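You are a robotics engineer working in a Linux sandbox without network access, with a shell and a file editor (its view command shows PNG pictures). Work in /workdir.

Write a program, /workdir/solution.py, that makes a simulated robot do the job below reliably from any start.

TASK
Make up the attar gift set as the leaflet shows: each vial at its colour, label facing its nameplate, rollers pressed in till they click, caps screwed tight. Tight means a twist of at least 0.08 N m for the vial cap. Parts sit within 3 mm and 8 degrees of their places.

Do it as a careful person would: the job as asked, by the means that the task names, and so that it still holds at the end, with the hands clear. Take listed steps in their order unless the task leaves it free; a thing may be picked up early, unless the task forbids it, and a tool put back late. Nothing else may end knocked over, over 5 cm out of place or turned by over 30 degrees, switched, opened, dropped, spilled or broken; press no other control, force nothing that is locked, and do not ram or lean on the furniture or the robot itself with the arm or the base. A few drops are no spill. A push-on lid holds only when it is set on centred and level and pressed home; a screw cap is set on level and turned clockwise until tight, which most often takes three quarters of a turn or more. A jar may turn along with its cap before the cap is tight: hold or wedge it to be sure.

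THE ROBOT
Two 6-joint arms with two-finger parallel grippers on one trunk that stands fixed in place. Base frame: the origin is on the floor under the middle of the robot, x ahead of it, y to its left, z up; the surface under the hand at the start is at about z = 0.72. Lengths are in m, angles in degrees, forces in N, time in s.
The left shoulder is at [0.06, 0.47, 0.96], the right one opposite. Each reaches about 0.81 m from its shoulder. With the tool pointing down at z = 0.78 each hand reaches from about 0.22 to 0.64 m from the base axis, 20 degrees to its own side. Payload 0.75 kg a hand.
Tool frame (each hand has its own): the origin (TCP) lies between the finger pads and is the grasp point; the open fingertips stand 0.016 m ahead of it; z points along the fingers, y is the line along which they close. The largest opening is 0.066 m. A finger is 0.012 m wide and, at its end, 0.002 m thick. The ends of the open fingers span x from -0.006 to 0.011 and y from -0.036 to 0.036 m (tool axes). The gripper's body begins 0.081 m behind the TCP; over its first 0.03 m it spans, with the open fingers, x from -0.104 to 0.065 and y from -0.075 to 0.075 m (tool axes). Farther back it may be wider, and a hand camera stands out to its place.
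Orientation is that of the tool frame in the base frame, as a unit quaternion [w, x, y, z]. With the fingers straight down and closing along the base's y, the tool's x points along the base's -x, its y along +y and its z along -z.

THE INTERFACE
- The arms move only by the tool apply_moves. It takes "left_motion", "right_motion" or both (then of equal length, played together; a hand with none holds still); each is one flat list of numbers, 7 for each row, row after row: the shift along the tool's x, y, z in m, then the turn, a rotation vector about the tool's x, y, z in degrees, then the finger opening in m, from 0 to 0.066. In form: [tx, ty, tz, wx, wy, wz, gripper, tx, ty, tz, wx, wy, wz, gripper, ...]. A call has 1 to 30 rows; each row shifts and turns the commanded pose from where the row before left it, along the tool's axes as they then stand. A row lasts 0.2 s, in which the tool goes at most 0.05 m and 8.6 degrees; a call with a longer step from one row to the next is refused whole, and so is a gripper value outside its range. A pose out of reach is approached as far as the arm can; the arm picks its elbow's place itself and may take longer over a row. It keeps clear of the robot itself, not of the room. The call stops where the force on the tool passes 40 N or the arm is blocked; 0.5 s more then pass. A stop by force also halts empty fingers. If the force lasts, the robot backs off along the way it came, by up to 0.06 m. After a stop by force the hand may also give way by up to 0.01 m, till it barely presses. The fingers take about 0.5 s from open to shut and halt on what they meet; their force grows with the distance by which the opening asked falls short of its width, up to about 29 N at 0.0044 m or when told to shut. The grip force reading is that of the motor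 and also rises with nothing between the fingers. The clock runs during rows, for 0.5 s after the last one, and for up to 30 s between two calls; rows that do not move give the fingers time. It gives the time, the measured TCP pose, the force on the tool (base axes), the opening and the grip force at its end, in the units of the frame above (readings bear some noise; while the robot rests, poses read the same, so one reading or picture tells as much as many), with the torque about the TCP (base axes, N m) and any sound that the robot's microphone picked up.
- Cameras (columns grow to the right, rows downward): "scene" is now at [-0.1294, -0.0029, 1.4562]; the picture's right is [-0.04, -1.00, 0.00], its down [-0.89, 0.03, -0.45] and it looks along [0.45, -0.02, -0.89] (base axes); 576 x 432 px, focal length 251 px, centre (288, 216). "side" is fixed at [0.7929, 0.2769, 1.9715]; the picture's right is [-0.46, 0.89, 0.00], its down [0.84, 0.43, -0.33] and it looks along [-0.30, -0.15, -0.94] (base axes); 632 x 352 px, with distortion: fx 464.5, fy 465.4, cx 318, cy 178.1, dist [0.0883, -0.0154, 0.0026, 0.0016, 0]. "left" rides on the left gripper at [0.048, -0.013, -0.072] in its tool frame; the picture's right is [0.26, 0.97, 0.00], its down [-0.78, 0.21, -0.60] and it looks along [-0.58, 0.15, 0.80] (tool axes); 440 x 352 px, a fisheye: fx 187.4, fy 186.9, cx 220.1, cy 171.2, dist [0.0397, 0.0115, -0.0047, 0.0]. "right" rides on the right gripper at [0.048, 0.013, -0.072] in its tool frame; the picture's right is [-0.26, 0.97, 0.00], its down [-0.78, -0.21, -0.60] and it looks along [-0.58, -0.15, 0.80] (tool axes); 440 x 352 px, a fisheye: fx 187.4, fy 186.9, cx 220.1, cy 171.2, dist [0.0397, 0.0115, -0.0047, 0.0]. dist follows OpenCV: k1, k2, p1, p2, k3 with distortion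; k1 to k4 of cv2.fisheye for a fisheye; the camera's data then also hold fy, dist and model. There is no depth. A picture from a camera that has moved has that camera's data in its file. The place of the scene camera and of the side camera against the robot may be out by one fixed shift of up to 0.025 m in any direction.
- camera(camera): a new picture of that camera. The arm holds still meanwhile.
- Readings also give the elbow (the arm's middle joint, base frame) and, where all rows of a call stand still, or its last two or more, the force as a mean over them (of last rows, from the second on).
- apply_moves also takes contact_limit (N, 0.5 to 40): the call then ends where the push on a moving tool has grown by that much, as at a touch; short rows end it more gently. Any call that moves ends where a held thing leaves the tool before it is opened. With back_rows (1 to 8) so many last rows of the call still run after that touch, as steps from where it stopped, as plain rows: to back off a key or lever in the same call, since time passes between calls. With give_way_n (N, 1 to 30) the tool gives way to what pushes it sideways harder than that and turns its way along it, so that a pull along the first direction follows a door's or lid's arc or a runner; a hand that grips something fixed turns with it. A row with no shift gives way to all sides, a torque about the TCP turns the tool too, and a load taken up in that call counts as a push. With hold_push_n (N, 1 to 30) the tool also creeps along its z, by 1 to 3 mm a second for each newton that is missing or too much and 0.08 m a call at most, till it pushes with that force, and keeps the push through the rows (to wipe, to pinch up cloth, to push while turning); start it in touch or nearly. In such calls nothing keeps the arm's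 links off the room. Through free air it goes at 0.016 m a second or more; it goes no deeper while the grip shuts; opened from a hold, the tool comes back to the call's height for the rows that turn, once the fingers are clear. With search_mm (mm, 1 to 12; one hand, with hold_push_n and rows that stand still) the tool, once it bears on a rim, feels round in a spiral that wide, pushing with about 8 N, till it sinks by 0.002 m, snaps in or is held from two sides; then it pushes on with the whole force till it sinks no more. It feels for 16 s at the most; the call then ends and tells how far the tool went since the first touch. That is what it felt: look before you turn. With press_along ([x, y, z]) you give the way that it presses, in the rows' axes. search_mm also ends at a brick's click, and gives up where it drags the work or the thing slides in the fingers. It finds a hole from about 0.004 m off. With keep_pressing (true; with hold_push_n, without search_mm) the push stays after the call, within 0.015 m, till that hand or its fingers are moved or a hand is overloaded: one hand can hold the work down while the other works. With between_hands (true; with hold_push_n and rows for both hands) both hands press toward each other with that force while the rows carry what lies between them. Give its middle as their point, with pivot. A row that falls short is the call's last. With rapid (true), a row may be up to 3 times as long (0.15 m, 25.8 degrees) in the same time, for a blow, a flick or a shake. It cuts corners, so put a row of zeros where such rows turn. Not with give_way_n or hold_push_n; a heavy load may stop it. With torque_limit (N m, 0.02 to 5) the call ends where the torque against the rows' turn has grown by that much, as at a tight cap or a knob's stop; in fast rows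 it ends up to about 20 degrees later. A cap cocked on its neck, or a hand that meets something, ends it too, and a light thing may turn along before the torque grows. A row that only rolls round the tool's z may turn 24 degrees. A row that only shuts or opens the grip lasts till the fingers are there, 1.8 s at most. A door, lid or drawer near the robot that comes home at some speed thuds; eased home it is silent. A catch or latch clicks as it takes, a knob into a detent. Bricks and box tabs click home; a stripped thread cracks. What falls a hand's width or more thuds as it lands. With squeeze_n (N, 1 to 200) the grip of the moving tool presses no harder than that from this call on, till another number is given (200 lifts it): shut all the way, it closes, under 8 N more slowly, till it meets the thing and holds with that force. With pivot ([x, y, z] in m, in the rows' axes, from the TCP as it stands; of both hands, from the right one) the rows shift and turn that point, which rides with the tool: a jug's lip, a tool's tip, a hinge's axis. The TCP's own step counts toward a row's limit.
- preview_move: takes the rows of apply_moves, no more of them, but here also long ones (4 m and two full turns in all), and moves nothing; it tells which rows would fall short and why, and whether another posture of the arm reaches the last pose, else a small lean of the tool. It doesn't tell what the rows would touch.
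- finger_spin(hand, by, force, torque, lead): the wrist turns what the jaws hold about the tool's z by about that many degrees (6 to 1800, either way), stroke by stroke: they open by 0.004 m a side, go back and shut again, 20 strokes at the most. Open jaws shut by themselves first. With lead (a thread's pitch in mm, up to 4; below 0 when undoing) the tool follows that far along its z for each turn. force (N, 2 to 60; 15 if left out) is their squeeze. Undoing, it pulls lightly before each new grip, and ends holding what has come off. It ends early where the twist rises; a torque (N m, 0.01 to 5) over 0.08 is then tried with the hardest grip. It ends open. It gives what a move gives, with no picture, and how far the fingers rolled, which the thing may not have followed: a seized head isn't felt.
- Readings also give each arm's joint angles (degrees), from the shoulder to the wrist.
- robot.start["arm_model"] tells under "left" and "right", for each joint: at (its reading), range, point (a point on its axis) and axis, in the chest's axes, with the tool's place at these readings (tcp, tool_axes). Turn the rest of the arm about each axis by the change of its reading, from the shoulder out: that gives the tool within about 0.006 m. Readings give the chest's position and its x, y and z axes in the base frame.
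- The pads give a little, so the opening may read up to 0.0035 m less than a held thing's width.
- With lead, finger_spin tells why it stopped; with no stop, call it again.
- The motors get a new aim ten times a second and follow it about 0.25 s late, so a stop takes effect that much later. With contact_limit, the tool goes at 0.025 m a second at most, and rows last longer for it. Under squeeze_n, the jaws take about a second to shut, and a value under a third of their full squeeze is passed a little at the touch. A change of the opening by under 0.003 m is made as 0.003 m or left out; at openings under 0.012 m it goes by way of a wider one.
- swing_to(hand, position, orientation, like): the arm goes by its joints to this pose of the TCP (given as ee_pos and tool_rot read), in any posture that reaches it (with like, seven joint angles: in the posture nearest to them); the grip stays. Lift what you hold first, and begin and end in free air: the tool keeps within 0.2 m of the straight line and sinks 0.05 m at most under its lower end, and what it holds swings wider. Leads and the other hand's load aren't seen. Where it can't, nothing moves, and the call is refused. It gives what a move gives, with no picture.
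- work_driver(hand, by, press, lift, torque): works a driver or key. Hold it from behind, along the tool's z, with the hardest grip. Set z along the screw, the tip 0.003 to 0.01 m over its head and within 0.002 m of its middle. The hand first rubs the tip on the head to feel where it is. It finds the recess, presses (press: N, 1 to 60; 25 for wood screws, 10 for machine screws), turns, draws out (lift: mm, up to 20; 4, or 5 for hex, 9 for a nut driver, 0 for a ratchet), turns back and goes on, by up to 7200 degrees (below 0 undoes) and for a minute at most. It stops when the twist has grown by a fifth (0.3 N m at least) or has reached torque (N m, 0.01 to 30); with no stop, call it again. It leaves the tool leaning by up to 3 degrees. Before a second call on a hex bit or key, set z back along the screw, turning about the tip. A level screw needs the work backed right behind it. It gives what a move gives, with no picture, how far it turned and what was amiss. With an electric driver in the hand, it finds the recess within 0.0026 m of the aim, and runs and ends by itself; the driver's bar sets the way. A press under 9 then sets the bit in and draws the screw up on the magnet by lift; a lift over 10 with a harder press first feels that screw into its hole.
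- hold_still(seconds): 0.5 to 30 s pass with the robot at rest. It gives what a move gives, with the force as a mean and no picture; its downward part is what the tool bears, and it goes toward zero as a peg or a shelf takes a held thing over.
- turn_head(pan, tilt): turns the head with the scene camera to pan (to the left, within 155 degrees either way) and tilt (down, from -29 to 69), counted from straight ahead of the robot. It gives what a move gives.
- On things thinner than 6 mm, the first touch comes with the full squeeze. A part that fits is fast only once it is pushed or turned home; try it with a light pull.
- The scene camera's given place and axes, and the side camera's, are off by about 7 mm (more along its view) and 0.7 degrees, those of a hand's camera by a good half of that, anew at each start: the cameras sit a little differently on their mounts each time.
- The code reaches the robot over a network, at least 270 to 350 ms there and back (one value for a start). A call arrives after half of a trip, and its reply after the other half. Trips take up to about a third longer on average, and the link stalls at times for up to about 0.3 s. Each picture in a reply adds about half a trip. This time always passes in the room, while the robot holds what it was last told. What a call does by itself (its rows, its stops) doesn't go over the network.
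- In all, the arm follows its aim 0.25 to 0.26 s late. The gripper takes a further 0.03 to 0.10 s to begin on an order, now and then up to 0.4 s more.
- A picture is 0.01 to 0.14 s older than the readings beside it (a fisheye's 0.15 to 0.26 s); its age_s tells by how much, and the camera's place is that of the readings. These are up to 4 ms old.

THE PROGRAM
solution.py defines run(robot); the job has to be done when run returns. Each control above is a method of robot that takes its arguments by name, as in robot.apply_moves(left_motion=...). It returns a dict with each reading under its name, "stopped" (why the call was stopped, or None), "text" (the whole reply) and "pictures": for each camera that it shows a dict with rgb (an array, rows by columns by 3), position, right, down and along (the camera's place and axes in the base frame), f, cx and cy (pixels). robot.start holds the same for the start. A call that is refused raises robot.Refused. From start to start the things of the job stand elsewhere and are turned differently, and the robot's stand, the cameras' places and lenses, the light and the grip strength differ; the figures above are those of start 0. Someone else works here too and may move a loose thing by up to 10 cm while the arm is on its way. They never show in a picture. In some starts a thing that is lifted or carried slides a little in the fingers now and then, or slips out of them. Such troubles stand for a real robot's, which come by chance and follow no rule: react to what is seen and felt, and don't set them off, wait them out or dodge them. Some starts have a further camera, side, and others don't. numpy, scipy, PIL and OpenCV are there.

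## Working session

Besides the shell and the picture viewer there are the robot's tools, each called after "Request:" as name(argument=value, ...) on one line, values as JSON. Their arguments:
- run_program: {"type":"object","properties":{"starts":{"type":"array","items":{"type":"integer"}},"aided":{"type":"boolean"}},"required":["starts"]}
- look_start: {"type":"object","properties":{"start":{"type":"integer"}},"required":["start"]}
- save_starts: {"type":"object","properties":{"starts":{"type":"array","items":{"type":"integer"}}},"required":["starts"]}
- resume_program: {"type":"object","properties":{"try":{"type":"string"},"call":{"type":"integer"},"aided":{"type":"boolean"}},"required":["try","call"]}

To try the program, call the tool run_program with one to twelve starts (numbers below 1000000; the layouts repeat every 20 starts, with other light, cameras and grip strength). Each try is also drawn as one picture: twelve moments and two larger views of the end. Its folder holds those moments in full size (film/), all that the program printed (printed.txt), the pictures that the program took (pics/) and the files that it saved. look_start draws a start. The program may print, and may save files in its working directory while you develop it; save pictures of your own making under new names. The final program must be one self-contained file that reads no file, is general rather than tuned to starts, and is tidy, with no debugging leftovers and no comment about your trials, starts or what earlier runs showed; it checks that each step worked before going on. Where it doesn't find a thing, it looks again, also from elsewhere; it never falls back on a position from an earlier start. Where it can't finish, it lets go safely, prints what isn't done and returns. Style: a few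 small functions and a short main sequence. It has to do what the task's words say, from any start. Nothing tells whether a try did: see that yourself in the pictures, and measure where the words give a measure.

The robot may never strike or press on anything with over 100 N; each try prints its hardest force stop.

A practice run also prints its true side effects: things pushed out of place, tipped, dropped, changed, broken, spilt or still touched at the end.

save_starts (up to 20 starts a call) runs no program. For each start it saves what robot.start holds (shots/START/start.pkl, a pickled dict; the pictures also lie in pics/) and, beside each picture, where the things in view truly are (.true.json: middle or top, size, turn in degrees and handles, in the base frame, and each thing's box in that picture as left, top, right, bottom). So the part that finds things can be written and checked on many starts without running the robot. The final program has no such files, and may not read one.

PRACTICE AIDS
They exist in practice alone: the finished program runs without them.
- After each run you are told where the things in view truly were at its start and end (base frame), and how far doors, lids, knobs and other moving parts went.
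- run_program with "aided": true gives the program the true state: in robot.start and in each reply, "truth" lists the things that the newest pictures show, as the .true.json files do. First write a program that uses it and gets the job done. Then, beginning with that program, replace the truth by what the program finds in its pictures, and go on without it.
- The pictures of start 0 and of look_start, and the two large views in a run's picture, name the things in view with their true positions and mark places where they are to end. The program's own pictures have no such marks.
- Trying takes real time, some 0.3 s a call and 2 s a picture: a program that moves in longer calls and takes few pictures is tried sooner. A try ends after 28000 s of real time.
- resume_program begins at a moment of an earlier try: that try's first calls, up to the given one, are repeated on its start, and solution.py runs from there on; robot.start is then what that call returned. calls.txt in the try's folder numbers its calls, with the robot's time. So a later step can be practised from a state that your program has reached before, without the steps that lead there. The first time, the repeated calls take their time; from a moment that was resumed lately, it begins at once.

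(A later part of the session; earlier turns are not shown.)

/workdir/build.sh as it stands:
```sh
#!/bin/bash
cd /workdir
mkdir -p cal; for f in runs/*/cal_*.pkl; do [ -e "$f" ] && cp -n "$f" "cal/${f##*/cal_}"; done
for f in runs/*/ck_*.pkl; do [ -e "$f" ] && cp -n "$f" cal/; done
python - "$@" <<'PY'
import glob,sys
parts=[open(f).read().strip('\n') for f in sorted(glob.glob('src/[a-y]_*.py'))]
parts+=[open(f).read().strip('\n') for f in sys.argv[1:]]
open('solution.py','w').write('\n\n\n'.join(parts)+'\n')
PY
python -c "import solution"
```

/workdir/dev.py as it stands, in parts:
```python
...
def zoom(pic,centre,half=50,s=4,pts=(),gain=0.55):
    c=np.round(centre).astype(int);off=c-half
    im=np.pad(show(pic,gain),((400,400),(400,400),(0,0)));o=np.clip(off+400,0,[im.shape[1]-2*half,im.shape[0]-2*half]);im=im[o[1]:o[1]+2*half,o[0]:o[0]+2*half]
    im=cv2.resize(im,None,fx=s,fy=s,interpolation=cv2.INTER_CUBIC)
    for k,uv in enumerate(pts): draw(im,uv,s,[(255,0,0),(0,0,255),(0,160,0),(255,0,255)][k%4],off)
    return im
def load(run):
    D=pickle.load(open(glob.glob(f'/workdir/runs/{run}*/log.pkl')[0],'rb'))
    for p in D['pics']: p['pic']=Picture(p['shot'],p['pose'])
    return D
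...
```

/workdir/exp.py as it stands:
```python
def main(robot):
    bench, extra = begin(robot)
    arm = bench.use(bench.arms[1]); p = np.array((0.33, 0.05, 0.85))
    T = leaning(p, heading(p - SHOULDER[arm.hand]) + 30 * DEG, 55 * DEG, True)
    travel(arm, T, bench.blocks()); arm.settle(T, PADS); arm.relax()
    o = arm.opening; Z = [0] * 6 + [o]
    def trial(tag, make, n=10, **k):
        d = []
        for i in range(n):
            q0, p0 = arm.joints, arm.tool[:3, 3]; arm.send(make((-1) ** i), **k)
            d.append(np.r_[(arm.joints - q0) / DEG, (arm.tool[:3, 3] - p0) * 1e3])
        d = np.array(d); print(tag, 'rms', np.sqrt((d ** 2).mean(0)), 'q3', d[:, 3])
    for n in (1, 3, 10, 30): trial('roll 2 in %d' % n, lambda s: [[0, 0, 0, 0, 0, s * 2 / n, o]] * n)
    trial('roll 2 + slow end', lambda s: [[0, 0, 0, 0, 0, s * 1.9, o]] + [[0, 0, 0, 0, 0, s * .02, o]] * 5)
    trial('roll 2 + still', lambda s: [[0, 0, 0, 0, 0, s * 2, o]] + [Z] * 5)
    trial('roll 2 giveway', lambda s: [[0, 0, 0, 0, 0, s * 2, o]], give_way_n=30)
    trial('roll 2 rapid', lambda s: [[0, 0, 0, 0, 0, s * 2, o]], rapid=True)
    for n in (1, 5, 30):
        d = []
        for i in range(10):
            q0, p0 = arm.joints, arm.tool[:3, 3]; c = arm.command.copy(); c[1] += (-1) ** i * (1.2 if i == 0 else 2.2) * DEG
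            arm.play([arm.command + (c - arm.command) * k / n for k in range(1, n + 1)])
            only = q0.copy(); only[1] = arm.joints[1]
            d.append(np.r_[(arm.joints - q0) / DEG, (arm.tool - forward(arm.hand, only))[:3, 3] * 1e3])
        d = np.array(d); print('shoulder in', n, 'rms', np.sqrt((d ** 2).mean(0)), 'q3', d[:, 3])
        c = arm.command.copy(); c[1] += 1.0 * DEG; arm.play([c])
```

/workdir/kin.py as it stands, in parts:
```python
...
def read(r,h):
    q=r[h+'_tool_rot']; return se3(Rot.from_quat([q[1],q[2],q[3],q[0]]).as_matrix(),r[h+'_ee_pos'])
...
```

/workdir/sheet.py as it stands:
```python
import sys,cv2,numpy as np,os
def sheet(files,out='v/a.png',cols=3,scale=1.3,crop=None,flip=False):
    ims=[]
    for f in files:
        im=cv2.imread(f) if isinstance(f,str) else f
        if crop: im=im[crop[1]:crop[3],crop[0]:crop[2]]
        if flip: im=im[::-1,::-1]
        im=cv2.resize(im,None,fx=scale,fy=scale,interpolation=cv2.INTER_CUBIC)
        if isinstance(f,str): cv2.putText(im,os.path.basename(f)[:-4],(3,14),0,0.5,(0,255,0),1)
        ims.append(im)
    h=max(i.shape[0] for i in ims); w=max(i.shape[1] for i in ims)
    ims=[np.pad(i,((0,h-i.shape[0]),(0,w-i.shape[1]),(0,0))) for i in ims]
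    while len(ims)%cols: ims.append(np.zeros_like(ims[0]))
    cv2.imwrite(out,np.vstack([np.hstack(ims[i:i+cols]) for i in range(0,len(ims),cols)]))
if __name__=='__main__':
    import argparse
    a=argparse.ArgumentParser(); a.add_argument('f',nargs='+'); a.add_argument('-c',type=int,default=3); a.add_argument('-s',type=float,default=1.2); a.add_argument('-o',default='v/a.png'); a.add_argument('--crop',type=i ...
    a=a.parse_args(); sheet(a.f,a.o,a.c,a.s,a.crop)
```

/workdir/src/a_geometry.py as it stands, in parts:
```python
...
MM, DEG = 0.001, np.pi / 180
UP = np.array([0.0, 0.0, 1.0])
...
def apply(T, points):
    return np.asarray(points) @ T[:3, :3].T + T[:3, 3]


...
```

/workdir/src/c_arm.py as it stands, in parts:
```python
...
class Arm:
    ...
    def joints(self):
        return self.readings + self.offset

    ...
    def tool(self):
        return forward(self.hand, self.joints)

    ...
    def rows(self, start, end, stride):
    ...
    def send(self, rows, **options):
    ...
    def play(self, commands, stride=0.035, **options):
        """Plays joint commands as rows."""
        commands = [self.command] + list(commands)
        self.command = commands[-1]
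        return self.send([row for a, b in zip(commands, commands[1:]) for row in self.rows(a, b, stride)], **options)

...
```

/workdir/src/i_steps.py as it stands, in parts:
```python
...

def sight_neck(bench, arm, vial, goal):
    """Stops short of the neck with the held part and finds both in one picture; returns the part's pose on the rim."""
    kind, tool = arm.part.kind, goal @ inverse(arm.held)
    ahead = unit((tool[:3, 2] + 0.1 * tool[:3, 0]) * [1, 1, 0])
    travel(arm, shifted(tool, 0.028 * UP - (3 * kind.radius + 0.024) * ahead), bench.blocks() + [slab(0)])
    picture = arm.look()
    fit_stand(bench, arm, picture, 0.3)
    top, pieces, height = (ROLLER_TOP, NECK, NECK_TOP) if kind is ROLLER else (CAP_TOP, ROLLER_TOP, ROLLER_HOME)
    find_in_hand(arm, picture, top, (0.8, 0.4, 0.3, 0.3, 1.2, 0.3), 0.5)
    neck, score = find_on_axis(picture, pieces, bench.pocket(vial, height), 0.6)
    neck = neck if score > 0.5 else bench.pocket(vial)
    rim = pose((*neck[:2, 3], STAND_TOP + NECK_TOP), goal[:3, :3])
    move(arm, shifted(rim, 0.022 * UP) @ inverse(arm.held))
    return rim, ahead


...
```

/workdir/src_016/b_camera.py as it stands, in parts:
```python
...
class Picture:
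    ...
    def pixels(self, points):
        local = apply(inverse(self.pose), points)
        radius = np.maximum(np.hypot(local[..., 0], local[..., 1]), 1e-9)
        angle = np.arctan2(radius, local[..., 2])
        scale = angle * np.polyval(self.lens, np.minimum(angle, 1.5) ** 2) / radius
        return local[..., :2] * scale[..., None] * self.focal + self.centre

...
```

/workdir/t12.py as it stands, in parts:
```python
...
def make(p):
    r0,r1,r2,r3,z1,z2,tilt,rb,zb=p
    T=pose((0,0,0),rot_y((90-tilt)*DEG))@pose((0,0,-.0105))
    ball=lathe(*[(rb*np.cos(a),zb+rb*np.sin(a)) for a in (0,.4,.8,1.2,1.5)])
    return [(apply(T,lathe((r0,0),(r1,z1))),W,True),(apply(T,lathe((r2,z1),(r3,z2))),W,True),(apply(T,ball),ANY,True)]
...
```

```bash
cd /workdir && cut -c1-200 runs/026_start1/out.txt | head -30
```

```text
restore 0.0002828427124746075 /workdir/cal/ck_405.0000_0.4003_0.4726_0.9807_0.3962_-0.0495_0.8189.pkl 405.0
roll 2 in 1 rms [0.06 0.01 0.01 0.47 0.15 1.88 0.39 0.57 0.64] q3 [-0.48  0.39  0.5  -0.2   0.09 -0.19  0.19  0.11 -1.    0.7 ]
roll 2 in 3 rms [0.01 0.02 0.03 0.51 0.08 1.65 0.53 0.55 0.7 ] q3 [ 0.1  -0.5  -0.21  0.91  0.5  -0.7   0.11 -0.31 -0.4   0.7 ]
roll 2 in 10 rms [0.04 0.01 0.01 0.37 0.21 1.81 0.77 0.36 0.54] q3 [-0.81  0.01 -0.11  0.5   0.   -0.2   0.5  -0.   -0.19  0.3 ]
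roll 2 in 30 rms [0.04 0.02 0.02 0.5  0.16 1.7  0.42 0.57 0.77] q3 [ 0.39 -1.29  0.3   0.2  -0.19  0.28  0.31 -0.49 -0.22  0.29]
roll 2 + slow end rms [0.02 0.02 0.02 0.62 0.08 1.66 0.58 0.59 0.84] q3 [ 0.42 -0.91  0.31 -0.11 -0.1   0.51  0.4  -0.41 -0.99  1.09]
roll 2 + still rms [0.   0.02 0.02 0.4  0.06 1.35 0.39 0.41 0.46] q3 [ 0.39 -0.7  -0.   -0.2   0.4  -0.1   0.   -0.1   0.7  -0.51]
roll 2 giveway rms [0.01 0.01 0.01 0.36 0.05 1.52 0.3  0.37 0.44] q3 [ 0.11 -0.21  0.41 -0.61  0.11 -0.41 -0.2   0.61 -0.01 -0.39]
roll 2 rapid rms [0.01 0.01 0.02 0.49 0.06 1.63 0.34 0.44 0.62] q3 [ 0.29  0.32 -0.01 -0.8   0.21  0.8  -0.3  -0.5   0.71 -0.11]
shoulder in 1 rms [0.04 0.59 0.02 0.51 0.04 0.54 0.58 0.51 0.64] q3 [ 0.21 -0.51  0.    0.4  -0.21 -0.19  1.1   0.29 -0.4  -0.8 ]
shoulder in 5 rms [0.06 0.48 0.06 0.64 0.09 0.74 0.53 0.64 0.82] q3 [-0.02 -0.99  0.58 -0.79  1.1  -0.28 -0.61  0.6  -0.31 -0.  ]
shoulder in 30 rms [0.07 0.53 0.05 0.71 0.16 0.91 0.81 0.51 0.92] q3 [ 0.21 -0.6   1.4  -0.69  0.6  -1.11  0.32  0.28 -0.59 -0.3 ]
```

```bash
cd /workdir && python - <<'E'
s=open('exp.py').read();a=s.index("    for n in (1, 3, 10, 30)")
s=s[:a]+'''    def multi(tag, row, count, n=8, **k):
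        d = []
        for i in range(n):
            q0, p0 = arm.joints, arm.tool[:3, 3]; steps = []
            for _ in range(count): arm.send([list(np.array(row) * (-1) ** i) + [o]], **k); steps.append(arm.joints[3] - q0[3])
            d.append(np.r_[(arm.joints - q0) / DEG, (arm.tool[:3, 3] - p0) * 1e3])
            if i < 2: print('   ', np.array(steps) / DEG)
        d = np.array(d); print(tag, 'rms', np.sqrt((d ** 2).mean(0)), 'q3', d[:, 3])
    multi('roll .1 x 16', [0, 0, 0, 0, 0, .1], 16, 6)
    multi('roll .25 x 8', [0, 0, 0, 0, 0, .25], 8, 6)
    multi('roll .5 x 4', [0, 0, 0, 0, 0, .5], 4, 6)
    for size in (0.1, 0.2, 0.4, 0.8, 1.6):
        d = []
        for i in range(12):
            q0, p0 = arm.joints, arm.tool[:3, 3]; c = arm.command.copy(); c[1] += (-1) ** i * size * MM / 0.55
            arm.play([c]); d.append(np.r_[(arm.joints - q0) / DEG, (arm.tool[:3, 3] - p0) * 1e3])
        d = np.array(d); print('shoulder cmd mm', size, 'rms', np.sqrt((d ** 2).mean(0)), 'q3', d[:, 3])
    for i in range(6):
        q0, p0 = arm.joints, arm.tool[:3, 3]; way = arm.tool[:3, :3].T @ (UP * (-1) ** i)
        arm.send([Z] * 3, hold_push_n=3, press_along=[float(v) for v in way])
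        print('creep', (arm.joints - q0) / DEG, (arm.tool[:3, 3] - p0) * 1e3)
'''
open('exp.py','w').write(s)
E
./build.sh harness.py exp.py
```

```text
(no output)
```

Request:
resume_program(try="022_start1", call=202, aided=true)

```text
start 1: the program ran to its end; ended at 678 s after 238 calls; force stops 0; side effects: none; picture: runs/027_start1/film.png
truly, at the start (base frame, m): attar gift stand middle [0.475, 0.044, 0.732], turned -45.0 degrees; rose attar vial middle [0.51, -0.096, 0.75], turned -142.0 degrees; jasmine attar vial middle [0.462, -0.224, 0.75], turned -19.0 degrees; khus attar vial middle [0.478, -0.174, 0.75], turned 129.0 degrees; vial cap middle [0.272, 0.041, 0.731], turned 58.0 degrees; vial cap middle [0.306, 0.203, 0.731], turned 168.0 degrees; roller plug middle [0.372, 0.171, 0.727], turned 130.0 degrees; vial cap middle [0.368, 0.337, 0.731], turned 107.0 degrees
truly, at the end (base frame, m): attar gift stand middle [0.336, -0.051, 0.732], turned 0.0 degrees; rose attar vial middle [0.281, -0.051, 0.758], turned -1.0 degrees; jasmine attar vial middle [0.337, -0.051, 0.758], turned 0.0 degrees; khus attar vial middle [0.393, -0.051, 0.758], turned 0.0 degrees; roller plug middle [0.6, 0.071, 0.727], turned -115.0 degrees; vial cap middle [0.272, 0.041, 0.731], turned 58.0 degrees; roller plug middle [0.572, 0.205, 0.727], turned -78.0 degrees; vial cap middle [0.306, 0.203, 0.731], turned 168.0 degrees; roller plug middle [0.372, 0.171, 0.727], turned 130.0 degrees; vial cap middle [0.368, 0.337, 0.731], turned 107.0 degrees; leaflet middle [0.742, -0.054, 0.853], turned -94.0 degrees
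 -1.21] [0.72 1.37 1.38]
creep [-0.01 -0.06  0.07 -1.19 -0.    1.21] [-0.88 -1.43 -1.4 ]
creep [ 0.01  0.07 -0.07  1.2  -0.   -1.31] [0.89 1.42 1.32]
```

```bash
cd /workdir && cut -c1-200 runs/027_start1/out.txt | head -40
```

```text
restore 0.0002828427124746075 /workdir/cal/ck_405.0000_0.4003_0.4726_0.9807_0.3962_-0.0495_0.8189.pkl 405.0
    [ 0.    0.1   0.1  -0.09 -0.09 -0.09 -0.1  -0.1  -0.1  -0.1  -0.9  -1.   -1.   -1.   -0.41 -0.31]
    [ 0.   -0.31 -0.39 -0.39 -0.3  -0.3  -0.3  -0.3   0.11  0.01  0.01 -0.19 -0.19 -0.19 -0.18 -0.19]
roll .1 x 16 rms [0.05 0.02 0.05 0.45 0.29 1.14 0.72 0.62 1.07] q3 [-0.31 -0.19  0.07 -0.78  0.68  0.03]
    [ 0.    0.38 -0.7  -0.71 -0.71 -0.71 -0.71 -0.71]
    [0.1  0.1  0.99 1.3  0.19 0.49 0.49 0.89]
roll .25 x 8 rms [0.05 0.01 0.05 0.54 0.15 1.94 0.86 0.43 0.66] q3 [-0.71  0.89 -0.2   0.49 -0.39  0.11]
    [-0.    0.1   0.19 -0.  ]
    [-0.7  -0.3   0.01 -0.29]
roll .5 x 4 rms [0.02 0.02 0.03 0.2  0.15 1.51 0.57 0.12 0.21] q3 [-0.   -0.29  0.1   0.09 -0.38 -0.01]
shoulder cmd mm 0.1 rms [0.   0.01 0.01 0.08 0.   0.07 0.04 0.09 0.07] q3 [-0.12  0.    0.    0.   -0.09  0.   -0.09  0.    0.    0.    0.   -0.2 ]
shoulder cmd mm 0.2 rms [0.   0.   0.02 0.11 0.01 0.07 0.07 0.1  0.1 ] q3 [ 0.    0.09  0.    0.    0.    0.   -0.2   0.01  0.3   0.09  0.    0.  ]
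shoulder cmd mm 0.4 rms [0.01 0.   0.01 0.15 0.02 0.17 0.17 0.14 0.2 ] q3 [ 0.42  0.18 -0.    0.    0.    0.    0.    0.    0.   -0.19  0.    0.09]
shoulder cmd mm 0.8 rms [0.   0.   0.01 0.07 0.   0.08 0.05 0.07 0.11] q3 [ 0.    0.    0.11 -0.   -0.    0.    0.    0.    0.   -0.2   0.   -0.  ]
shoulder cmd mm 1.6 rms [0.01 0.01 0.01 0.28 0.01 0.3  0.17 0.23 0.31] q3 [ 0.49 -0.3   0.   -0.19  0.29 -0.31  0.21 -0.2   0.5  -0.1   0.19  0.01]
creep [-0.01 -0.12  0.03 -1.92 -0.02  2.19] [-1.21 -1.88 -1.58]
creep [ 0.01  0.01  0.    1.4   0.04 -1.59] [0.77 1.41 1.83]
creep [-0.02 -0.03  0.   -1.29 -0.03  1.4 ] [-0.57 -1.36 -1.45]
creep [ 0.02  0.05 -0.04  1.19  0.01 -1.21] [0.72 1.37 1.38]
creep [-0.01 -0.06  0.07 -1.19 -0.    1.21] [-0.88 -1.43 -1.4 ]
creep [ 0.01  0.07 -0.07  1.2  -0.   -1.31] [0.89 1.42 1.32]
```

```bash
cd /workdir && grep -n "def ease_down" -A22 src_016/*.py | cut -d- -f3- ; grep -n "def put_on\|def set_on\|def fit_on\|ease_down" src_016/*.py; grep -n "def tilt_in" -A32 src_016/*.py | cut -d- -f3-; grep -a -h "edge out\|ease\|MISS\| OK" runs/016_start{0,3,4,9}/out.txt | grep -av edge | sort | uniq -c | sort -rn | head
```

```text
src_016/h_hands.py:120:def ease_down(arm, rim, heights, enough):
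    """Lowers the held part onto a neck by way of some heights; tries around the aim until it gets low enough."""
    bottom = arm.held[:3, 3]
    for aside in np.array([(0, 0, 0), (1, 0, 0), (-1, 0, 0), (0, 1, 0), (0, -1, 0), (1, 1, 0), (-1, -1, 0), (1, -1, 0), (-1, 1, 0)]):
        for count, height in enumerate(heights):
            T = shifted(rim, rim[:3, :3] @ aside * 0.0014 + height * UP) @ inverse(arm.held)
            move(arm, T, 0.006, touching=count > 0)
            arm.settle(T, bottom, level=(0.7 if count else 0.5) * MM, height=0.9 * MM, tries=3 if count else 10)
            trace(arm, arm.held, np.zeros(3), rim[:3, 3], rim[:3, 0])
        if apply(arm.tool, bottom)[2] - rim[2, 3] < enough:
            return
    raise Trouble(f"the {arm.part.kind.name} does not find the neck")
src_016/h_hands.py:120:def ease_down(arm, rim, heights, enough):
src_016/i_steps.py:88:    ease_down(arm, rim, (0.0025, -0.0015, -0.0055), -0.0035)
src_016/i_steps.py:114:    ease_down(arm, rim, (0.0105, 0.006, 0.001, -0.004), 0.003)
src_016/h_hands.py:88:def tilt_in(arm, rim):
    """Brings the held vial into its pocket corner first; returns how deep it got.

    rim is the vial's pose with its bottom level with the stand's top. The low corner is dipped
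    into the pocket, slid into the pocket's corner and led down along it; then the vial comes upright.
    """
    corner = np.sign(apply(inverse(rim), SHOULDER[arm.hand])) * [0.012, 0.012, 0]
    pivot, tip = apply(rim, corner), apply(arm.held, corner)
    out = unit(pivot - rim[:3, 3])
    tilted = turned(rim, pivot, np.cross(UP, out) * 11 * DEG) @ inverse(arm.held)

    def depth():
        return pivot[2] - apply(arm.tool, tip)[2]

    def go(T, aside, down):
        there = apply(arm.tool, tip) + aside * out - down * UP
        move(arm, shifted(T, there - apply(T, tip)), 0.004, touching=True)
        trace(arm, arm.held, corner, pivot, out)

    start = shifted(tilted, 0.004 * UP - 0.003 * out)
    move(arm, start)
    arm.settle(start, tip, level=0.7 * MM, tries=10)
    go(tilted, 0, 0.0045 - depth())
    for _ in range(3):
        go(tilted, 0.007, 0.001)
        go(tilted, 0.0007, 0.011 - depth())
        if depth() > 0.008:
            go(rim @ inverse(arm.held), -0.0007, 0.0175 - depth())
            break
    return rim[2, 3] - (arm.tool @ arm.held)[2, 3]


def ease_down(arm, rim, heights, enough):
      1    released rose n94 est [312.98   3.95 758.28] tilt 0 yaw -42 true-est [ 2.02  2.05 -0.28] tilt 0 yaw -41.0
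      1    released rose n85 est [301.14 -94.85 758.13] tilt 0 yaw 33 true-est [ 3.86  3.85 -0.13] tilt 0 yaw 31.0
      1    released rose n83 est [369.69 -50.38 757.56] tilt 0 yaw 121 true-est [-3.69 -3.62  0.44] tilt 0 yaw 120.0
      1    released rose n121 est [417.58 -58.3  757.44] tilt 0 yaw 151 true-est [ 0.42 -0.7   0.56] tilt 0 yaw 151.0
      1    released roller n600 est [347.23  -8.35 792.86] tilt 1 yaw -132 true-est [-3.23 -3.65 -0.86] tilt 0 yaw 59.0
      1    released roller n511 est [391.73 120.01 728.07] tilt 90 yaw 90 true-est [-2.73 -2.01 -1.07] tilt 90 yaw 2.0
      1    released roller n452 est [448.98  -0.74 727.96] tilt 90 yaw 90 true-est [ 1.02 -3.26 -0.96] tilt 90 yaw -1.0
      1    released roller n404 est [389.15 -84.53 792.7 ] tilt 0 yaw 136 true-est [ 1.85  2.53 -0.7 ] tilt 0 yaw -55.0
      1    released roller n399 est [346.06 -79.71 792.85] tilt 0 yaw -119 true-est [ 4.94  4.71 -0.85] tilt 0 yaw 3.0
      1    released roller n367 est [ 330.29 -180.42  727.33] tilt 90 yaw -30 true-est [ 2.71  3.42 -0.33] tilt 90 yaw 60.0
```

```bash
cd /workdir && cat > t30.py <<'E'
from dev import *
ims=[]
for run,ns in (('022_start1',(285,297,320,393)),('022_start4',None),('022_start6',None)):
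    D=load(run);P=[p for p in D['pics'] if p['tag'].startswith('sight_neck') and p['kind']=='roller' and (ns is None or p['n'] in ns)]
    for p in P[:1]+P[1:8:2] if ns is None else P:
        T=p['tool']@p['held'];t=min([t for t in p['truth'] if 'plug' in t['name']],key=lambda t:np.linalg.norm(t['centre']-T[:3,3]))
        im=zoom(p['pic'],p['pic'].pixels(apply(T,(0,0,.011))),32,5,gain=.33);cv2.putText(im,'%s n%d tilt %s'%(run[4:],p['n'],t['tilt']),(3,14),0,.5,(0,0,255),1);ims.append(im)
ims=ims[:12];cv2.imwrite('v/a.png',np.vstack([np.hstack(ims[i:i+4]) for i in (0,4,8)]))
E
python t30.py
```

```text
Traceback (most recent call last):
  File "/workdir/t30.py", line 8, in <module>
    ims=ims[:12];cv2.imwrite('v/a.png',np.vstack([np.hstack(ims[i:i+4]) for i in (0,4,8)]))
                                       ~~~~~~~~~^^^^^^^^^^^^^^^^^^^^^^^^^^^^^^^^^^^^^^^^^^
ValueError: all the input array dimensions except for the concatenation axis must match exactly, but along dimension 1, the array at index 0 has size 1280 and the array at index 2 has size 320
```

View /workdir/v/a.png

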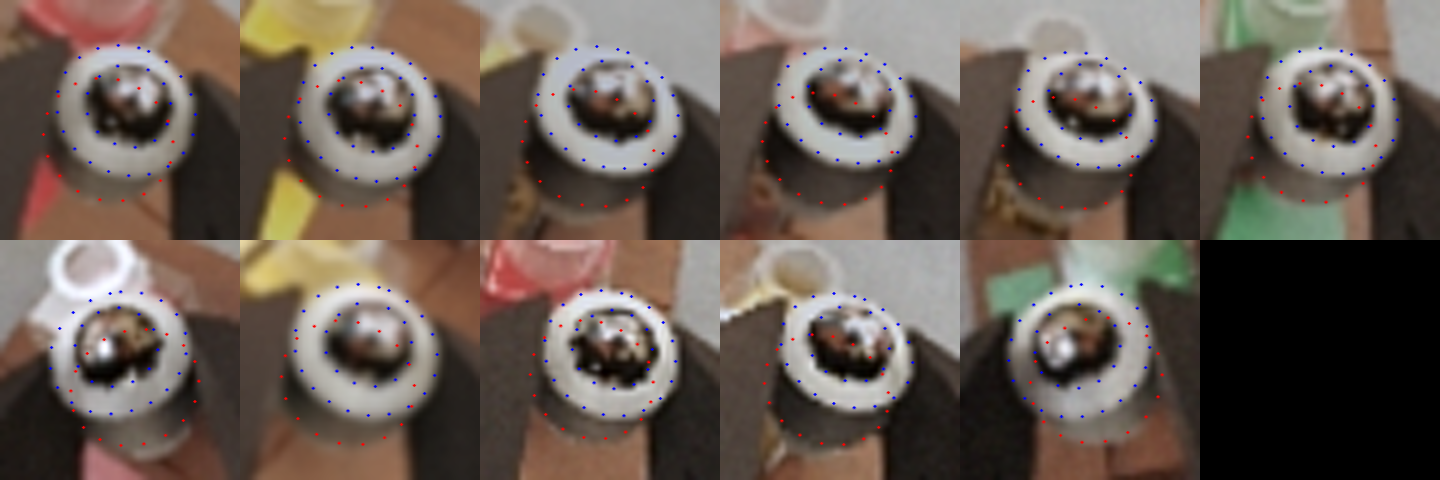

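```bash
cd /workdir && cat >> dev.py <<'E'
def grid(ims,cols,name='v/a.png'):
    ims=list(ims)+[ims[0]*0]*(-len(ims)%cols);cv2.imwrite(name,np.vstack([np.hstack(ims[i:i+cols]) for i in range(0,len(ims),cols)]))
def label(im,text): cv2.putText(im,text,(3,14),0,.45,(0,0,255),1,cv2.LINE_AA);return im
def true_of(p,name,near):
    c=[t for t in (p['truth'] or []) if {'roller':'plug','cap':'vial cap'}.get(name,name) in t['name']]
    return min(c,key=lambda t:np.linalg.norm(t['centre']-near)) if c else None
E
cat > t30.py <<'E'
from dev import *
ims=[]
for run in ('022_start1','022_start4','022_start6','022_start7'):
    D=load(run);P=[p for p in D['pics'] if p['tag'].startswith('sight_neck') and p['kind']=='roller']
    for p in P[:5]:
        T=p['tool']@p['held'];t=true_of(p,'roller',T[:3,3])
        im=zoom(p['pic'],p['pic'].pixels(apply(T,(0,0,.011))),30,4,gain=.33);ims.append(label(im,'%s n%d tilt %s'%(run[4:],p['n'],t and t['tilt'])))
    ims+=[ims[0]*0]*(-len(ims)%5)
grid(ims,5)
E
python t30.py; for s in 4 6 7; do echo == $s; grep -a "held roller\|edge out\|tilt_in\|axis n\|PLAN roller" runs/022_start$s/out.txt | awk '/PLAN roller/{f=1} f' | cut -c1-130 | head -30; done
```

```text
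== 4
PLAN roller left final pitch 65 cost 1.3  [0.58 0.25 0.73] [ 0.38 -0.05  0.78] cam z -0.42 0.91
   held roller n378 est [400.49  -7.2  822.25] tilt 2 yaw -122 true-est [-2.49 -4.8  -0.25] tilt 1 yaw 69.0
   axis n378 neck score 0.85 [0.66 0.4 ]
      n388 edge out -3.6 side 1.6 z -1.0 Fz 3.0
      n389 edge out 0.7 side 1.7 z -0.4 Fz 2.1
      n390 edge out 2.2 side 4.7 z -0.3 Fz 6.0
      n391 edge out 4.7 side 5.7 z -0.2 Fz 3.5
      n392 edge out 5.6 side 6.6 z -0.1 Fz 5.9
    tilt_in roller MISSED
   held roller n395 est [407.34  -4.81 825.  ] tilt 2 yaw -121 true-est [-3.34 -5.19 -0.  ] tilt 2 yaw 70.0
   axis n395 neck score 0.92 [1.07 0.64]
      n401 edge out -3.3 side 1.4 z -0.9 Fz 5.0
      n402 edge out -1.7 side 4.3 z -0.7 Fz 3.7
      n403 edge out -0.6 side 6.4 z -0.6 Fz 4.1
      n404 edge out 0.4 side 7.2 z -0.5 Fz 3.5
      n405 edge out 1.9 side 7.6 z -0.6 Fz 5.8
    tilt_in roller MISSED
   held roller n408 est [405.8   -6.31 823.2 ] tilt 1 yaw -122 true-est [-2.8  -5.69  0.8 ] tilt 3 yaw 70.0
   axis n408 neck score 0.68 [0.74 0.66]
      n415 edge out -3.1 side 3.4 z -0.7 Fz 3.5
      n416 edge out 0.1 side 5.5 z -0.3 Fz 3.1
      n417 edge out 0.6 side 7.0 z -0.4 Fz 4.0
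      n418 edge out 2.8 side 9.5 z -0.3 Fz 3.7
      n419 edge out 3.8 side 10.6 z -0.5 Fz 4.9
    tilt_in roller MISSED
   held roller n422 est [407.09  -6.86 824.74] tilt 1 yaw -122 true-est [-2.09 -5.14  0.26] tilt 4 yaw 70.0
   axis n422 neck score 0.74 [0.18 0.51]
      n428 edge out -4.0 side 3.7 z -0.8 Fz 5.8
      n429 edge out -1.6 side 6.0 z -0.2 Fz 2.5
      n430 edge out -0.8 side 8.5 z -0.5 Fz 5.9
== 6
PLAN roller left final pitch 65 cost 0.6  [0.39 0.2  0.73] [ 0.3  -0.01  0.78] cam z -0.42 0.91
   held roller n250 est [339.51  17.98 818.12] tilt 3 yaw -147 true-est [-4.51  3.02 -3.12] tilt 2 yaw 33.0
   axis n250 neck score 0.98 [-0.24  0.13]
      n258 edge out -3.4 side 1.1 z 1.0 Fz 5.1
      n259 edge out -1.0 side 0.9 z 0.7 Fz 1.4
      n260 edge out -1.1 side 1.7 z -2.9 Fz 2.2
      n261 edge out 0.2 side 2.2 z -3.5 Fz 3.3
      n262 edge out 0.4 side 2.2 z -3.7 Fz 3.0
      n263 edge out -2.1 side 2.6 z -3.5 Fz 5.7
    tilt_in roller MISSED
   held roller n266 est [343.19  17.32 822.53] tilt 1 yaw -146 true-est [-4.19  3.68 -2.53] tilt 7 yaw 33.0
   axis n266 neck score 0.87 [-0.55  0.49]
      n274 edge out -2.6 side -1.0 z 1.5 Fz 5.7
      n275 edge out 1.0 side -0.8 z 1.8 Fz -2.9
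      n276 edge out 2.2 side 2.2 z 1.9 Fz 6.8
      n277 edge out 3.2 side 2.0 z 1.8 Fz 3.7
      n278 edge out 3.5 side 3.8 z 1.6 Fz 8.8
    tilt_in roller MISSED
   held roller n281 est [342.32  17.43 821.85] tilt 0 yaw -146 true-est [-4.32  3.57 -1.85] tilt 8 yaw 33.0
   axis n281 neck score 0.79 [-0.59  0.31]
      n287 edge out -2.3 side 2.1 z 1.5 Fz 4.8
      n288 edge out 1.0 side 2.3 z 1.9 Fz 3.3
      n289 edge out 1.1 side 6.6 z 1.8 Fz 6.9
      n290 edge out 5.6 side 5.6 z 1.1 Fz 2.1
      n291 edge out 5.5 side 6.8 z -3.3 Fz 2.4
    tilt_in roller MISSED
   held roller n294 est [343.43  17.08 821.84] tilt 1 yaw -146 true-est [-4.43  2.92 -1.84] tilt 8 yaw 33.0
   axis n294 neck score 0.87 [-0.44  0.42]
      n298 edge out -4.3 side 1.2 z 0.7 Fz 5.7
      n299 edge out -2.1 side 2.6 z 0.9 Fz 5.5
== 7
PLAN roller left stage pitch 90 cost 9.3 ends [0.59 0.21 0.73] [0.45 0.11 0.73] cam z -0.26 -0.00
PLAN roller left final pitch 55 cost 0.5  [0.45 0.11 0.73] [ 0.43 -0.09  0.78] cam z -0.57 0.82
   held roller n209 est [428.19 -45.74 823.38] tilt 1 yaw -90 true-est [ 3.81 -4.26 -1.38] tilt 0 yaw 128.0
   axis n209 neck score 0.85 [0.78 0.06]
      n220 edge out -1.8 side 1.5 z -0.7 Fz 2.5
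      n221 edge out 1.9 side 3.4 z -0.3 Fz 2.9
      n222 edge out 3.9 side 4.3 z -0.2 Fz 5.2
      n223 edge out 7.7 side 5.9 z 0.2 Fz 2.9
      n224 edge out 11.9 side 8.2 z 0.4 Fz 4.9
    tilt_in roller MISSED
   held roller n227 est [430.49 -44.87 826.74] tilt 1 yaw -89 true-est [ 3.51 -4.13 -0.74] tilt 1 yaw 128.0
   axis n227 neck score 0.95 [-0.    0.18]
      n237 edge out -1.2 side 1.4 z -0.9 Fz 7.9
      n238 edge out 2.6 side 0.7 z -3.6 Fz 1.2
      n239 edge out 3.4 side 1.0 z -4.2 Fz -4.1
      n240 edge out 5.2 side 1.5 z -2.7 Fz 3.6
    tilt_in roller MISSED
   held roller n243 est [430.48 -44.25 824.99] tilt 1 yaw -89 true-est [ 3.52 -3.75 -0.99] tilt 1 yaw 127.0
   axis n243 neck score 0.95 [-0.19 -0.02]
      n253 edge out -2.4 side -0.7 z -0.9 Fz 2.6
      n254 edge out 1.3 side -0.6 z -1.5 Fz 2.4
      n255 edge out 1.7 side -0.2 z -4.1 Fz 1.8
      n256 edge out 1.2 side 2.0 z -3.5 Fz 2.2
    tilt_in roller MISSED
   held roller n259 est [431.85 -44.39 823.78] tilt 1 yaw -89 true-est [ 3.15 -3.61 -0.78] tilt 3 yaw 128.0
   axis n259 neck score 0.97 [-0.16 -0.09]
      n265 edge out -2.5 side 1.1 z -0.7 Fz 3.6
      n266 edge out 1.2 side 3.9 z 0.0 Fz 2.5
      n267 edge out 3.6 side 5.5 z 0.2 Fz 4.2
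      n268 edge out 8.4 side 6.6 z -0.7 Fz 2.3
```

View /workdir/v/a.png

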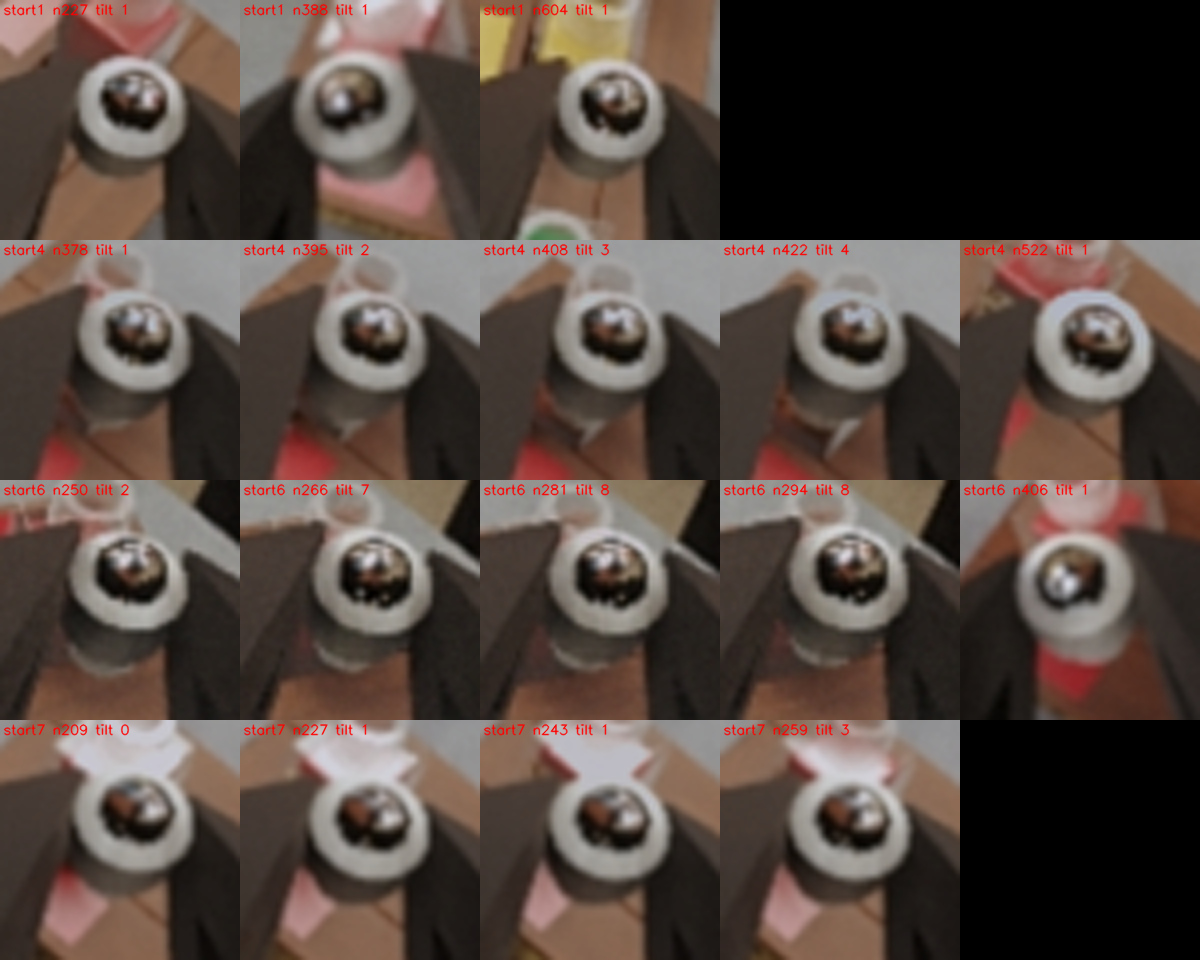

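```bash
cd /workdir && sed -i "s|glob.glob(f'/workdir/runs/{run}\*/log.pkl')\[0\]|(glob.glob(f'/workdir/runs/{run}/log.pkl')+glob.glob(f'/workdir/runs/{run}*/log.pkl'))[0]|" dev.py && python - <<'E'
s=open('exp.py').read();a=s.index("    def multi(")
s=s[:a]+'''    def cycle(tag, make, n=14, **k):
        d = []
        for i in range(n):
            arm.send(make((-1) ** i), **k); d.append(np.r_[arm.joints / DEG, arm.tool[:3, 3] * 1e3])
        d = np.array(d)[2:]; d[::2] -= d[::2].mean(0); d[1::2] -= d[1::2].mean(0); print(tag, 'sd', d.std(0), 'q3', d[:, 3])
    up = arm.tool[:3, :3].T @ UP
    for size in (20, 8, 3): cycle('translate %d' % size, lambda s: [[*(up * s * size * MM), 0, 0, 0, o]])
    cycle('translate 20 in 10', lambda s: [[*(up * s * 2 * MM), 0, 0, 0, o]] * 10)
    cycle('translate 20 contact', lambda s: [[*(up * s * 20 * MM), 0, 0, 0, o]], contact_limit=39)
    cycle('translate 20 giveway', lambda s: [[*(up * s * 20 * MM), 0, 0, 0, o]], give_way_n=30)
    cycle('translate 20 + tiny', lambda s: [[*(up * s * 20 * MM), 0, 0, s * .01, o]])
    cycle('creep', lambda s: [Z] * 6, hold_push_n=3, press_along=[float(v) for v in up]) if False else None
    cycle('roll 2', lambda s: [[0, 0, 0, 0, 0, s * 2, o]])
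    cycle('roll 2 pivot', lambda s: [[0, 0, 0, 0, 0, s * 2, o]], pivot=[0, 0, -0.2])
    cycle('pitch 2', lambda s: [[0, 0, 0, 0, s * 2, 0, o]])
'''
open('exp.py','w').write(s)
E
./build.sh harness.py exp.py
```

```text
(no output)
```

Request:
resume_program(try="022_start1", call=202, aided=true)

```text
start 1: the program ran to its end; ended at 605 s after 144 calls; force stops 0; side effects: none; picture: runs/028_start1/film.png
truly, at the start (base frame, m): attar gift stand middle [0.475, 0.044, 0.732], turned -45.0 degrees; rose attar vial middle [0.51, -0.096, 0.75], turned -142.0 degrees; jasmine attar vial middle [0.462, -0.224, 0.75], turned -19.0 degrees; khus attar vial middle [0.478, -0.174, 0.75], turned 129.0 degrees; vial cap middle [0.272, 0.041, 0.731], turned 58.0 degrees; vial cap middle [0.306, 0.203, 0.731], turned 168.0 degrees; roller plug middle [0.372, 0.171, 0.727], turned 130.0 degrees; vial cap middle [0.368, 0.337, 0.731], turned 107.0 degrees
truly, at the end (base frame, m): attar gift stand middle [0.336, -0.051, 0.732], turned 0.0 degrees; rose attar vial middle [0.281, -0.051, 0.758], turned -1.0 degrees; jasmine attar vial middle [0.337, -0.051, 0.758], turned 0.0 degrees; khus attar vial middle [0.393, -0.051, 0.758], turned 0.0 degrees; roller plug middle [0.6, 0.071, 0.727], turned -115.0 degrees; vial cap middle [0.272, 0.041, 0.731], turned 58.0 degrees; roller plug middle [0.572, 0.205, 0.727], turned -78.0 degrees; vial cap middle [0.306, 0.203, 0.731], turned 168.0 degrees; roller plug middle [0.372, 0.171, 0.727], turned 130.0 degrees; vial cap middle [0.368, 0.337, 0.731], turned 107.0 degrees; leaflet middle [0.742, -0.054, 0.853], turned -94.0 degrees
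7 -0.14 -0.24]
pitch 2 sd [0.05 0.11 0.14 0.33 0.12 0.29 0.55 0.4  1.01] q3 [ 0.09  0.46  0.29 -0.14  0.58  0.37 -0.42 -0.35 -0.12 -0.13 -0.41 -0.22]
```

```bash
cd /workdir && cut -c1-200 runs/028_start1/out.txt | head -40
```

```text
restore 0.0002828427124746075 /workdir/cal/ck_405.0000_0.4003_0.4726_0.9807_0.3962_-0.0495_0.8189.pkl 405.0
translate 20 sd [0.04 0.09 0.04 0.14 0.05 0.18 0.22 0.43 1.07] q3 [ 0.17 -0.12  0.06 -0.01 -0.13 -0.02  0.27 -0.02 -0.13  0.18 -0.23 -0.01]
translate 8 sd [0.01 0.01 0.11 0.18 0.01 0.24 0.34 0.38 0.6 ] q3 [-0.28 -0.19 -0.28 -0.1   0.12  0.1   0.01  0.19  0.22  0.1   0.2  -0.1 ]
translate 3 sd [0.01 0.03 0.01 0.17 0.01 0.18 0.11 0.22 0.45] q3 [ 0.28  0.16 -0.02 -0.05 -0.22  0.15  0.09  0.15  0.09 -0.16 -0.21 -0.25]
translate 20 in 10 sd [0.03 0.09 0.01 0.22 0.04 0.28 0.34 0.28 1.01] q3 [-0.01 -0.06  0.08  0.24 -0.13 -0.08  0.09 -0.48  0.29  0.15 -0.32  0.24]
translate 20 contact sd [0.03 0.19 0.16 0.35 0.04 0.44 0.49 0.69 2.04] q3 [ 0.63  0.56 -0.16 -0.34 -0.15 -0.54 -0.47 -0.05  0.13  0.14  0.02  0.23]
translate 20 giveway sd [0.01 0.03 0.01 0.07 0.01 0.07 0.11 0.11 0.35] q3 [-0.08  0.04  0.02  0.03  0.02 -0.17  0.02  0.13  0.01  0.02  0.01 -0.06]
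translate 20 + tiny sd [0.18 0.18 0.29 0.3  0.11 0.39 0.51 1.83 1.83] q3 [-0.45 -0.62 -0.26 -0.21  0.05  0.28  0.35  0.19  0.16  0.19  0.15  0.17]
roll 2 sd [0.05 0.11 0.04 0.33 0.05 0.46 0.46 0.37 1.2 ] q3 [-0.12 -0.28  0.08  0.22  0.48  0.22  0.29  0.31 -0.01 -0.38 -0.72 -0.07]
roll 2 pivot sd [0.03 0.01 0.02 0.18 0.09 0.22 0.34 0.32 0.27] q3 [ 0.08 -0.03 -0.33  0.07  0.36  0.07  0.16  0.06 -0.13  0.07 -0.14 -0.24]
pitch 2 sd [0.05 0.11 0.14 0.33 0.12 0.29 0.55 0.4  1.01] q3 [ 0.09  0.46  0.29 -0.14  0.58  0.37 -0.42 -0.35 -0.12 -0.13 -0.41 -0.22]
```

```bash
cd /workdir && python - <<'E'
s=open('exp.py').read();a=s.index("    for size in (20, 8, 3)")
s=s[:a]+'''    for k in ({}, dict(give_way_n=30)):
        print(k)
        for size in (20, 8, 3): cycle('translate %d' % size, lambda s: [[*(up * s * size * MM), 0, 0, 0, o]], **k)
        cycle('side 5', lambda s: [[0, s * 5 * MM, 0, 0, 0, 0, o]], **k)
        cycle('roll 2 + 0.3mm', lambda s: [[0, 0, s * 3e-4, 0, 0, s * 2, o]], **k)
        for j, size in ((1, 2.2), (4, 1.0), (3, 1.0), (0, 0.6), (2, 1.0)):
            c = arm.command.copy(); c2 = c.copy(); c2[j] += size * DEG
            cycle('joint %d' % j, lambda s: arm.rows(*(c, c2)[::s], 0.035), **k)
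'''
open('exp.py','w').write(s)
E
./build.sh harness.py exp.py
```

```text
(no output)
```

Request:
resume_program(try="022_start1", call=202, aided=true)

```text
start 1: the program ran to its end; ended at 728 s after 286 calls; force stops 0; side effects: none; picture: runs/029_start1/film.png
truly, at the start (base frame, m): attar gift stand middle [0.475, 0.044, 0.732], turned -45.0 degrees; rose attar vial middle [0.51, -0.096, 0.75], turned -142.0 degrees; jasmine attar vial middle [0.462, -0.224, 0.75], turned -19.0 degrees; khus attar vial middle [0.478, -0.174, 0.75], turned 129.0 degrees; vial cap middle [0.272, 0.041, 0.731], turned 58.0 degrees; vial cap middle [0.306, 0.203, 0.731], turned 168.0 degrees; roller plug middle [0.372, 0.171, 0.727], turned 130.0 degrees; vial cap middle [0.368, 0.337, 0.731], turned 107.0 degrees
truly, at the end (base frame, m): attar gift stand middle [0.336, -0.051, 0.732], turned 0.0 degrees; rose attar vial middle [0.281, -0.051, 0.758], turned -1.0 degrees; jasmine attar vial middle [0.337, -0.051, 0.758], turned 0.0 degrees; khus attar vial middle [0.393, -0.051, 0.758], turned 0.0 degrees; roller plug middle [0.6, 0.071, 0.727], turned -115.0 degrees; vial cap middle [0.272, 0.041, 0.731], turned 58.0 degrees; roller plug middle [0.572, 0.205, 0.727], turned -78.0 degrees; vial cap middle [0.306, 0.203, 0.731], turned 168.0 degrees; roller plug middle [0.372, 0.171, 0.727], turned 130.0 degrees; vial cap middle [0.368, 0.337, 0.731], turned 107.0 degrees; leaflet middle [0.742, -0.054, 0.853], turned -94.0 degrees
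5  0.35  0.14]
joint 2 sd [0.01 0.01 0.08 0.3  0.03 0.31 0.23 0.29 0.36] q3 [-0.01 -0.52 -0.22 -0.02  0.48  0.39 -0.21  0.08 -0.32  0.29  0.29 -0.23]
```

```bash
cd /workdir && cut -c1-190 runs/029_start1/out.txt | head -40
```

```text
restore 0.0002828427124746075 /workdir/cal/ck_405.0000_0.4003_0.4726_0.9807_0.3962_-0.0495_0.8189.pkl 405.0
{}
translate 20 sd [0.05 0.06 0.01 0.15 0.04 0.21 0.36 0.31 0.53] q3 [-0.04 -0.03 -0.14 -0.03  0.17  0.06 -0.12 -0.02 -0.14 -0.23  0.26  0.26]
translate 8 sd [0.02 0.01 0.12 0.16 0.01 0.2  0.22 0.52 0.63] q3 [-0.38 -0.13 -0.08  0.07 -0.09  0.07  0.21  0.06  0.23 -0.03  0.11 -0.03]
translate 3 sd [0.01 0.01 0.01 0.18 0.01 0.18 0.16 0.23 0.25] q3 [ 0.08  0.16 -0.04  0.37  0.27 -0.03 -0.03 -0.13 -0.23 -0.23 -0.04 -0.13]
side 5 sd [0.05 0.05 0.08 0.11 0.05 0.11 0.27 0.5  0.67] q3 [-0.08 -0.15  0.11 -0.04  0.01 -0.15  0.02  0.04 -0.08  0.25  0.02  0.05]
roll 2 + 0.3mm sd [0.02 0.01 0.02 0.14 0.05 0.23 0.17 0.18 0.23] q3 [ 0.21  0.1   0.02 -0.1  -0.09 -0.01 -0.08  0.31  0.01 -0.1  -0.08 -0.2 ]
joint 1 sd [0.21 0.19 0.21 0.33 0.18 0.47 0.78 1.77 1.78] q3 [-0.16 -0.61  0.16  0.59  0.47  0.2  -0.05 -0.29 -0.05 -0.08 -0.36  0.19]
joint 4 sd [0.09 0.01 0.12 0.18 0.19 0.2  0.68 0.99 0.84] q3 [-0.19 -0.17 -0.08 -0.17  0.42  0.01 -0.09 -0.08  0.02  0.1  -0.09  0.31]
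joint 3 sd [0.01 0.01 0.03 0.39 0.04 0.37 0.23 0.37 0.51] q3 [-0.22 -0.51 -0.71  0.39  0.09  0.29  0.38 -0.32  0.68  0.07 -0.22  0.08]
joint 0 sd [0.1  0.01 0.01 0.34 0.09 0.3  0.82 0.49 0.52] q3 [ 0.11  0.1  -0.19 -0.59 -0.48 -0.4   0.12  0.6   0.21  0.    0.23  0.3 ]
joint 2 sd [0.02 0.02 0.19 0.22 0.07 0.2  0.61 0.77 1.08] q3 [-0.04 -0.19  0.54 -0.27 -0.06  0.02 -0.05  0.02 -0.14  0.22 -0.25  0.21]
{'give_way_n': 30}
translate 20 sd [0.05 0.05 0.04 0.09 0.07 0.14 0.34 0.19 0.6 ] q3 [-0.08 -0.   -0.09 -0.11  0.02 -0.    0.02 -0.1   0.11  0.2   0.02  0.  ]
translate 8 sd [0.01 0.02 0.02 0.04 0.01 0.07 0.1  0.09 0.16] q3 [-0.02  0.03  0.05 -0.06 -0.03  0.03 -0.03 -0.07  0.06  0.03 -0.03  0.03]
translate 3 sd [0.   0.   0.01 0.07 0.   0.08 0.06 0.09 0.11] q3 [-0.07  0.06  0.13 -0.03 -0.07 -0.03 -0.06  0.05  0.14 -0.03 -0.07 -0.02]
side 5 sd [0.01 0.01 0.02 0.03 0.01 0.04 0.13 0.11 0.15] q3 [-0.08  0.02  0.   -0.07  0.02  0.01  0.02  0.01  0.02  0.01  0.02  0.01]
roll 2 + 0.3mm sd [0.03 0.01 0.01 0.23 0.1  0.31 0.19 0.26 0.38] q3 [ 0.25 -0.17 -0.06  0.24  0.34 -0.07 -0.35 -0.07  0.15 -0.17 -0.34  0.23]
joint 1 sd [0.01 0.06 0.02 0.22 0.05 0.19 0.34 0.25 0.7 ] q3 [ 0.13  0.13  0.13  0.13  0.13 -0.06 -0.06 -0.46 -0.47  0.02  0.14  0.23]
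joint 4 sd [0.02 0.01 0.01 0.27 0.09 0.3  0.23 0.33 0.4 ] q3 [-0.44 -0.71  0.16  0.21  0.16  0.2   0.08  0.19  0.06  0.11 -0.03  0.  ]
joint 3 sd [0.04 0.01 0.01 0.28 0.12 0.26 0.36 0.16 0.45] q3 [ 0.21  0.01 -0.1   0.13  0.2   0.62  0.19 -0.19 -0.3  -0.09 -0.2  -0.48]
joint 0 sd [0.05 0.02 0.01 0.32 0.09 0.28 0.58 0.38 0.44] q3 [-0.44 -0.35  0.64  0.16 -0.36  0.25 -0.04  0.15 -0.15 -0.35  0.35  0.14]
joint 2 sd [0.01 0.01 0.08 0.3  0.03 0.31 0.23 0.29 0.36] q3 [-0.01 -0.52 -0.22 -0.02  0.48  0.39 -0.21  0.08 -0.32  0.29  0.29 -0.23]
```

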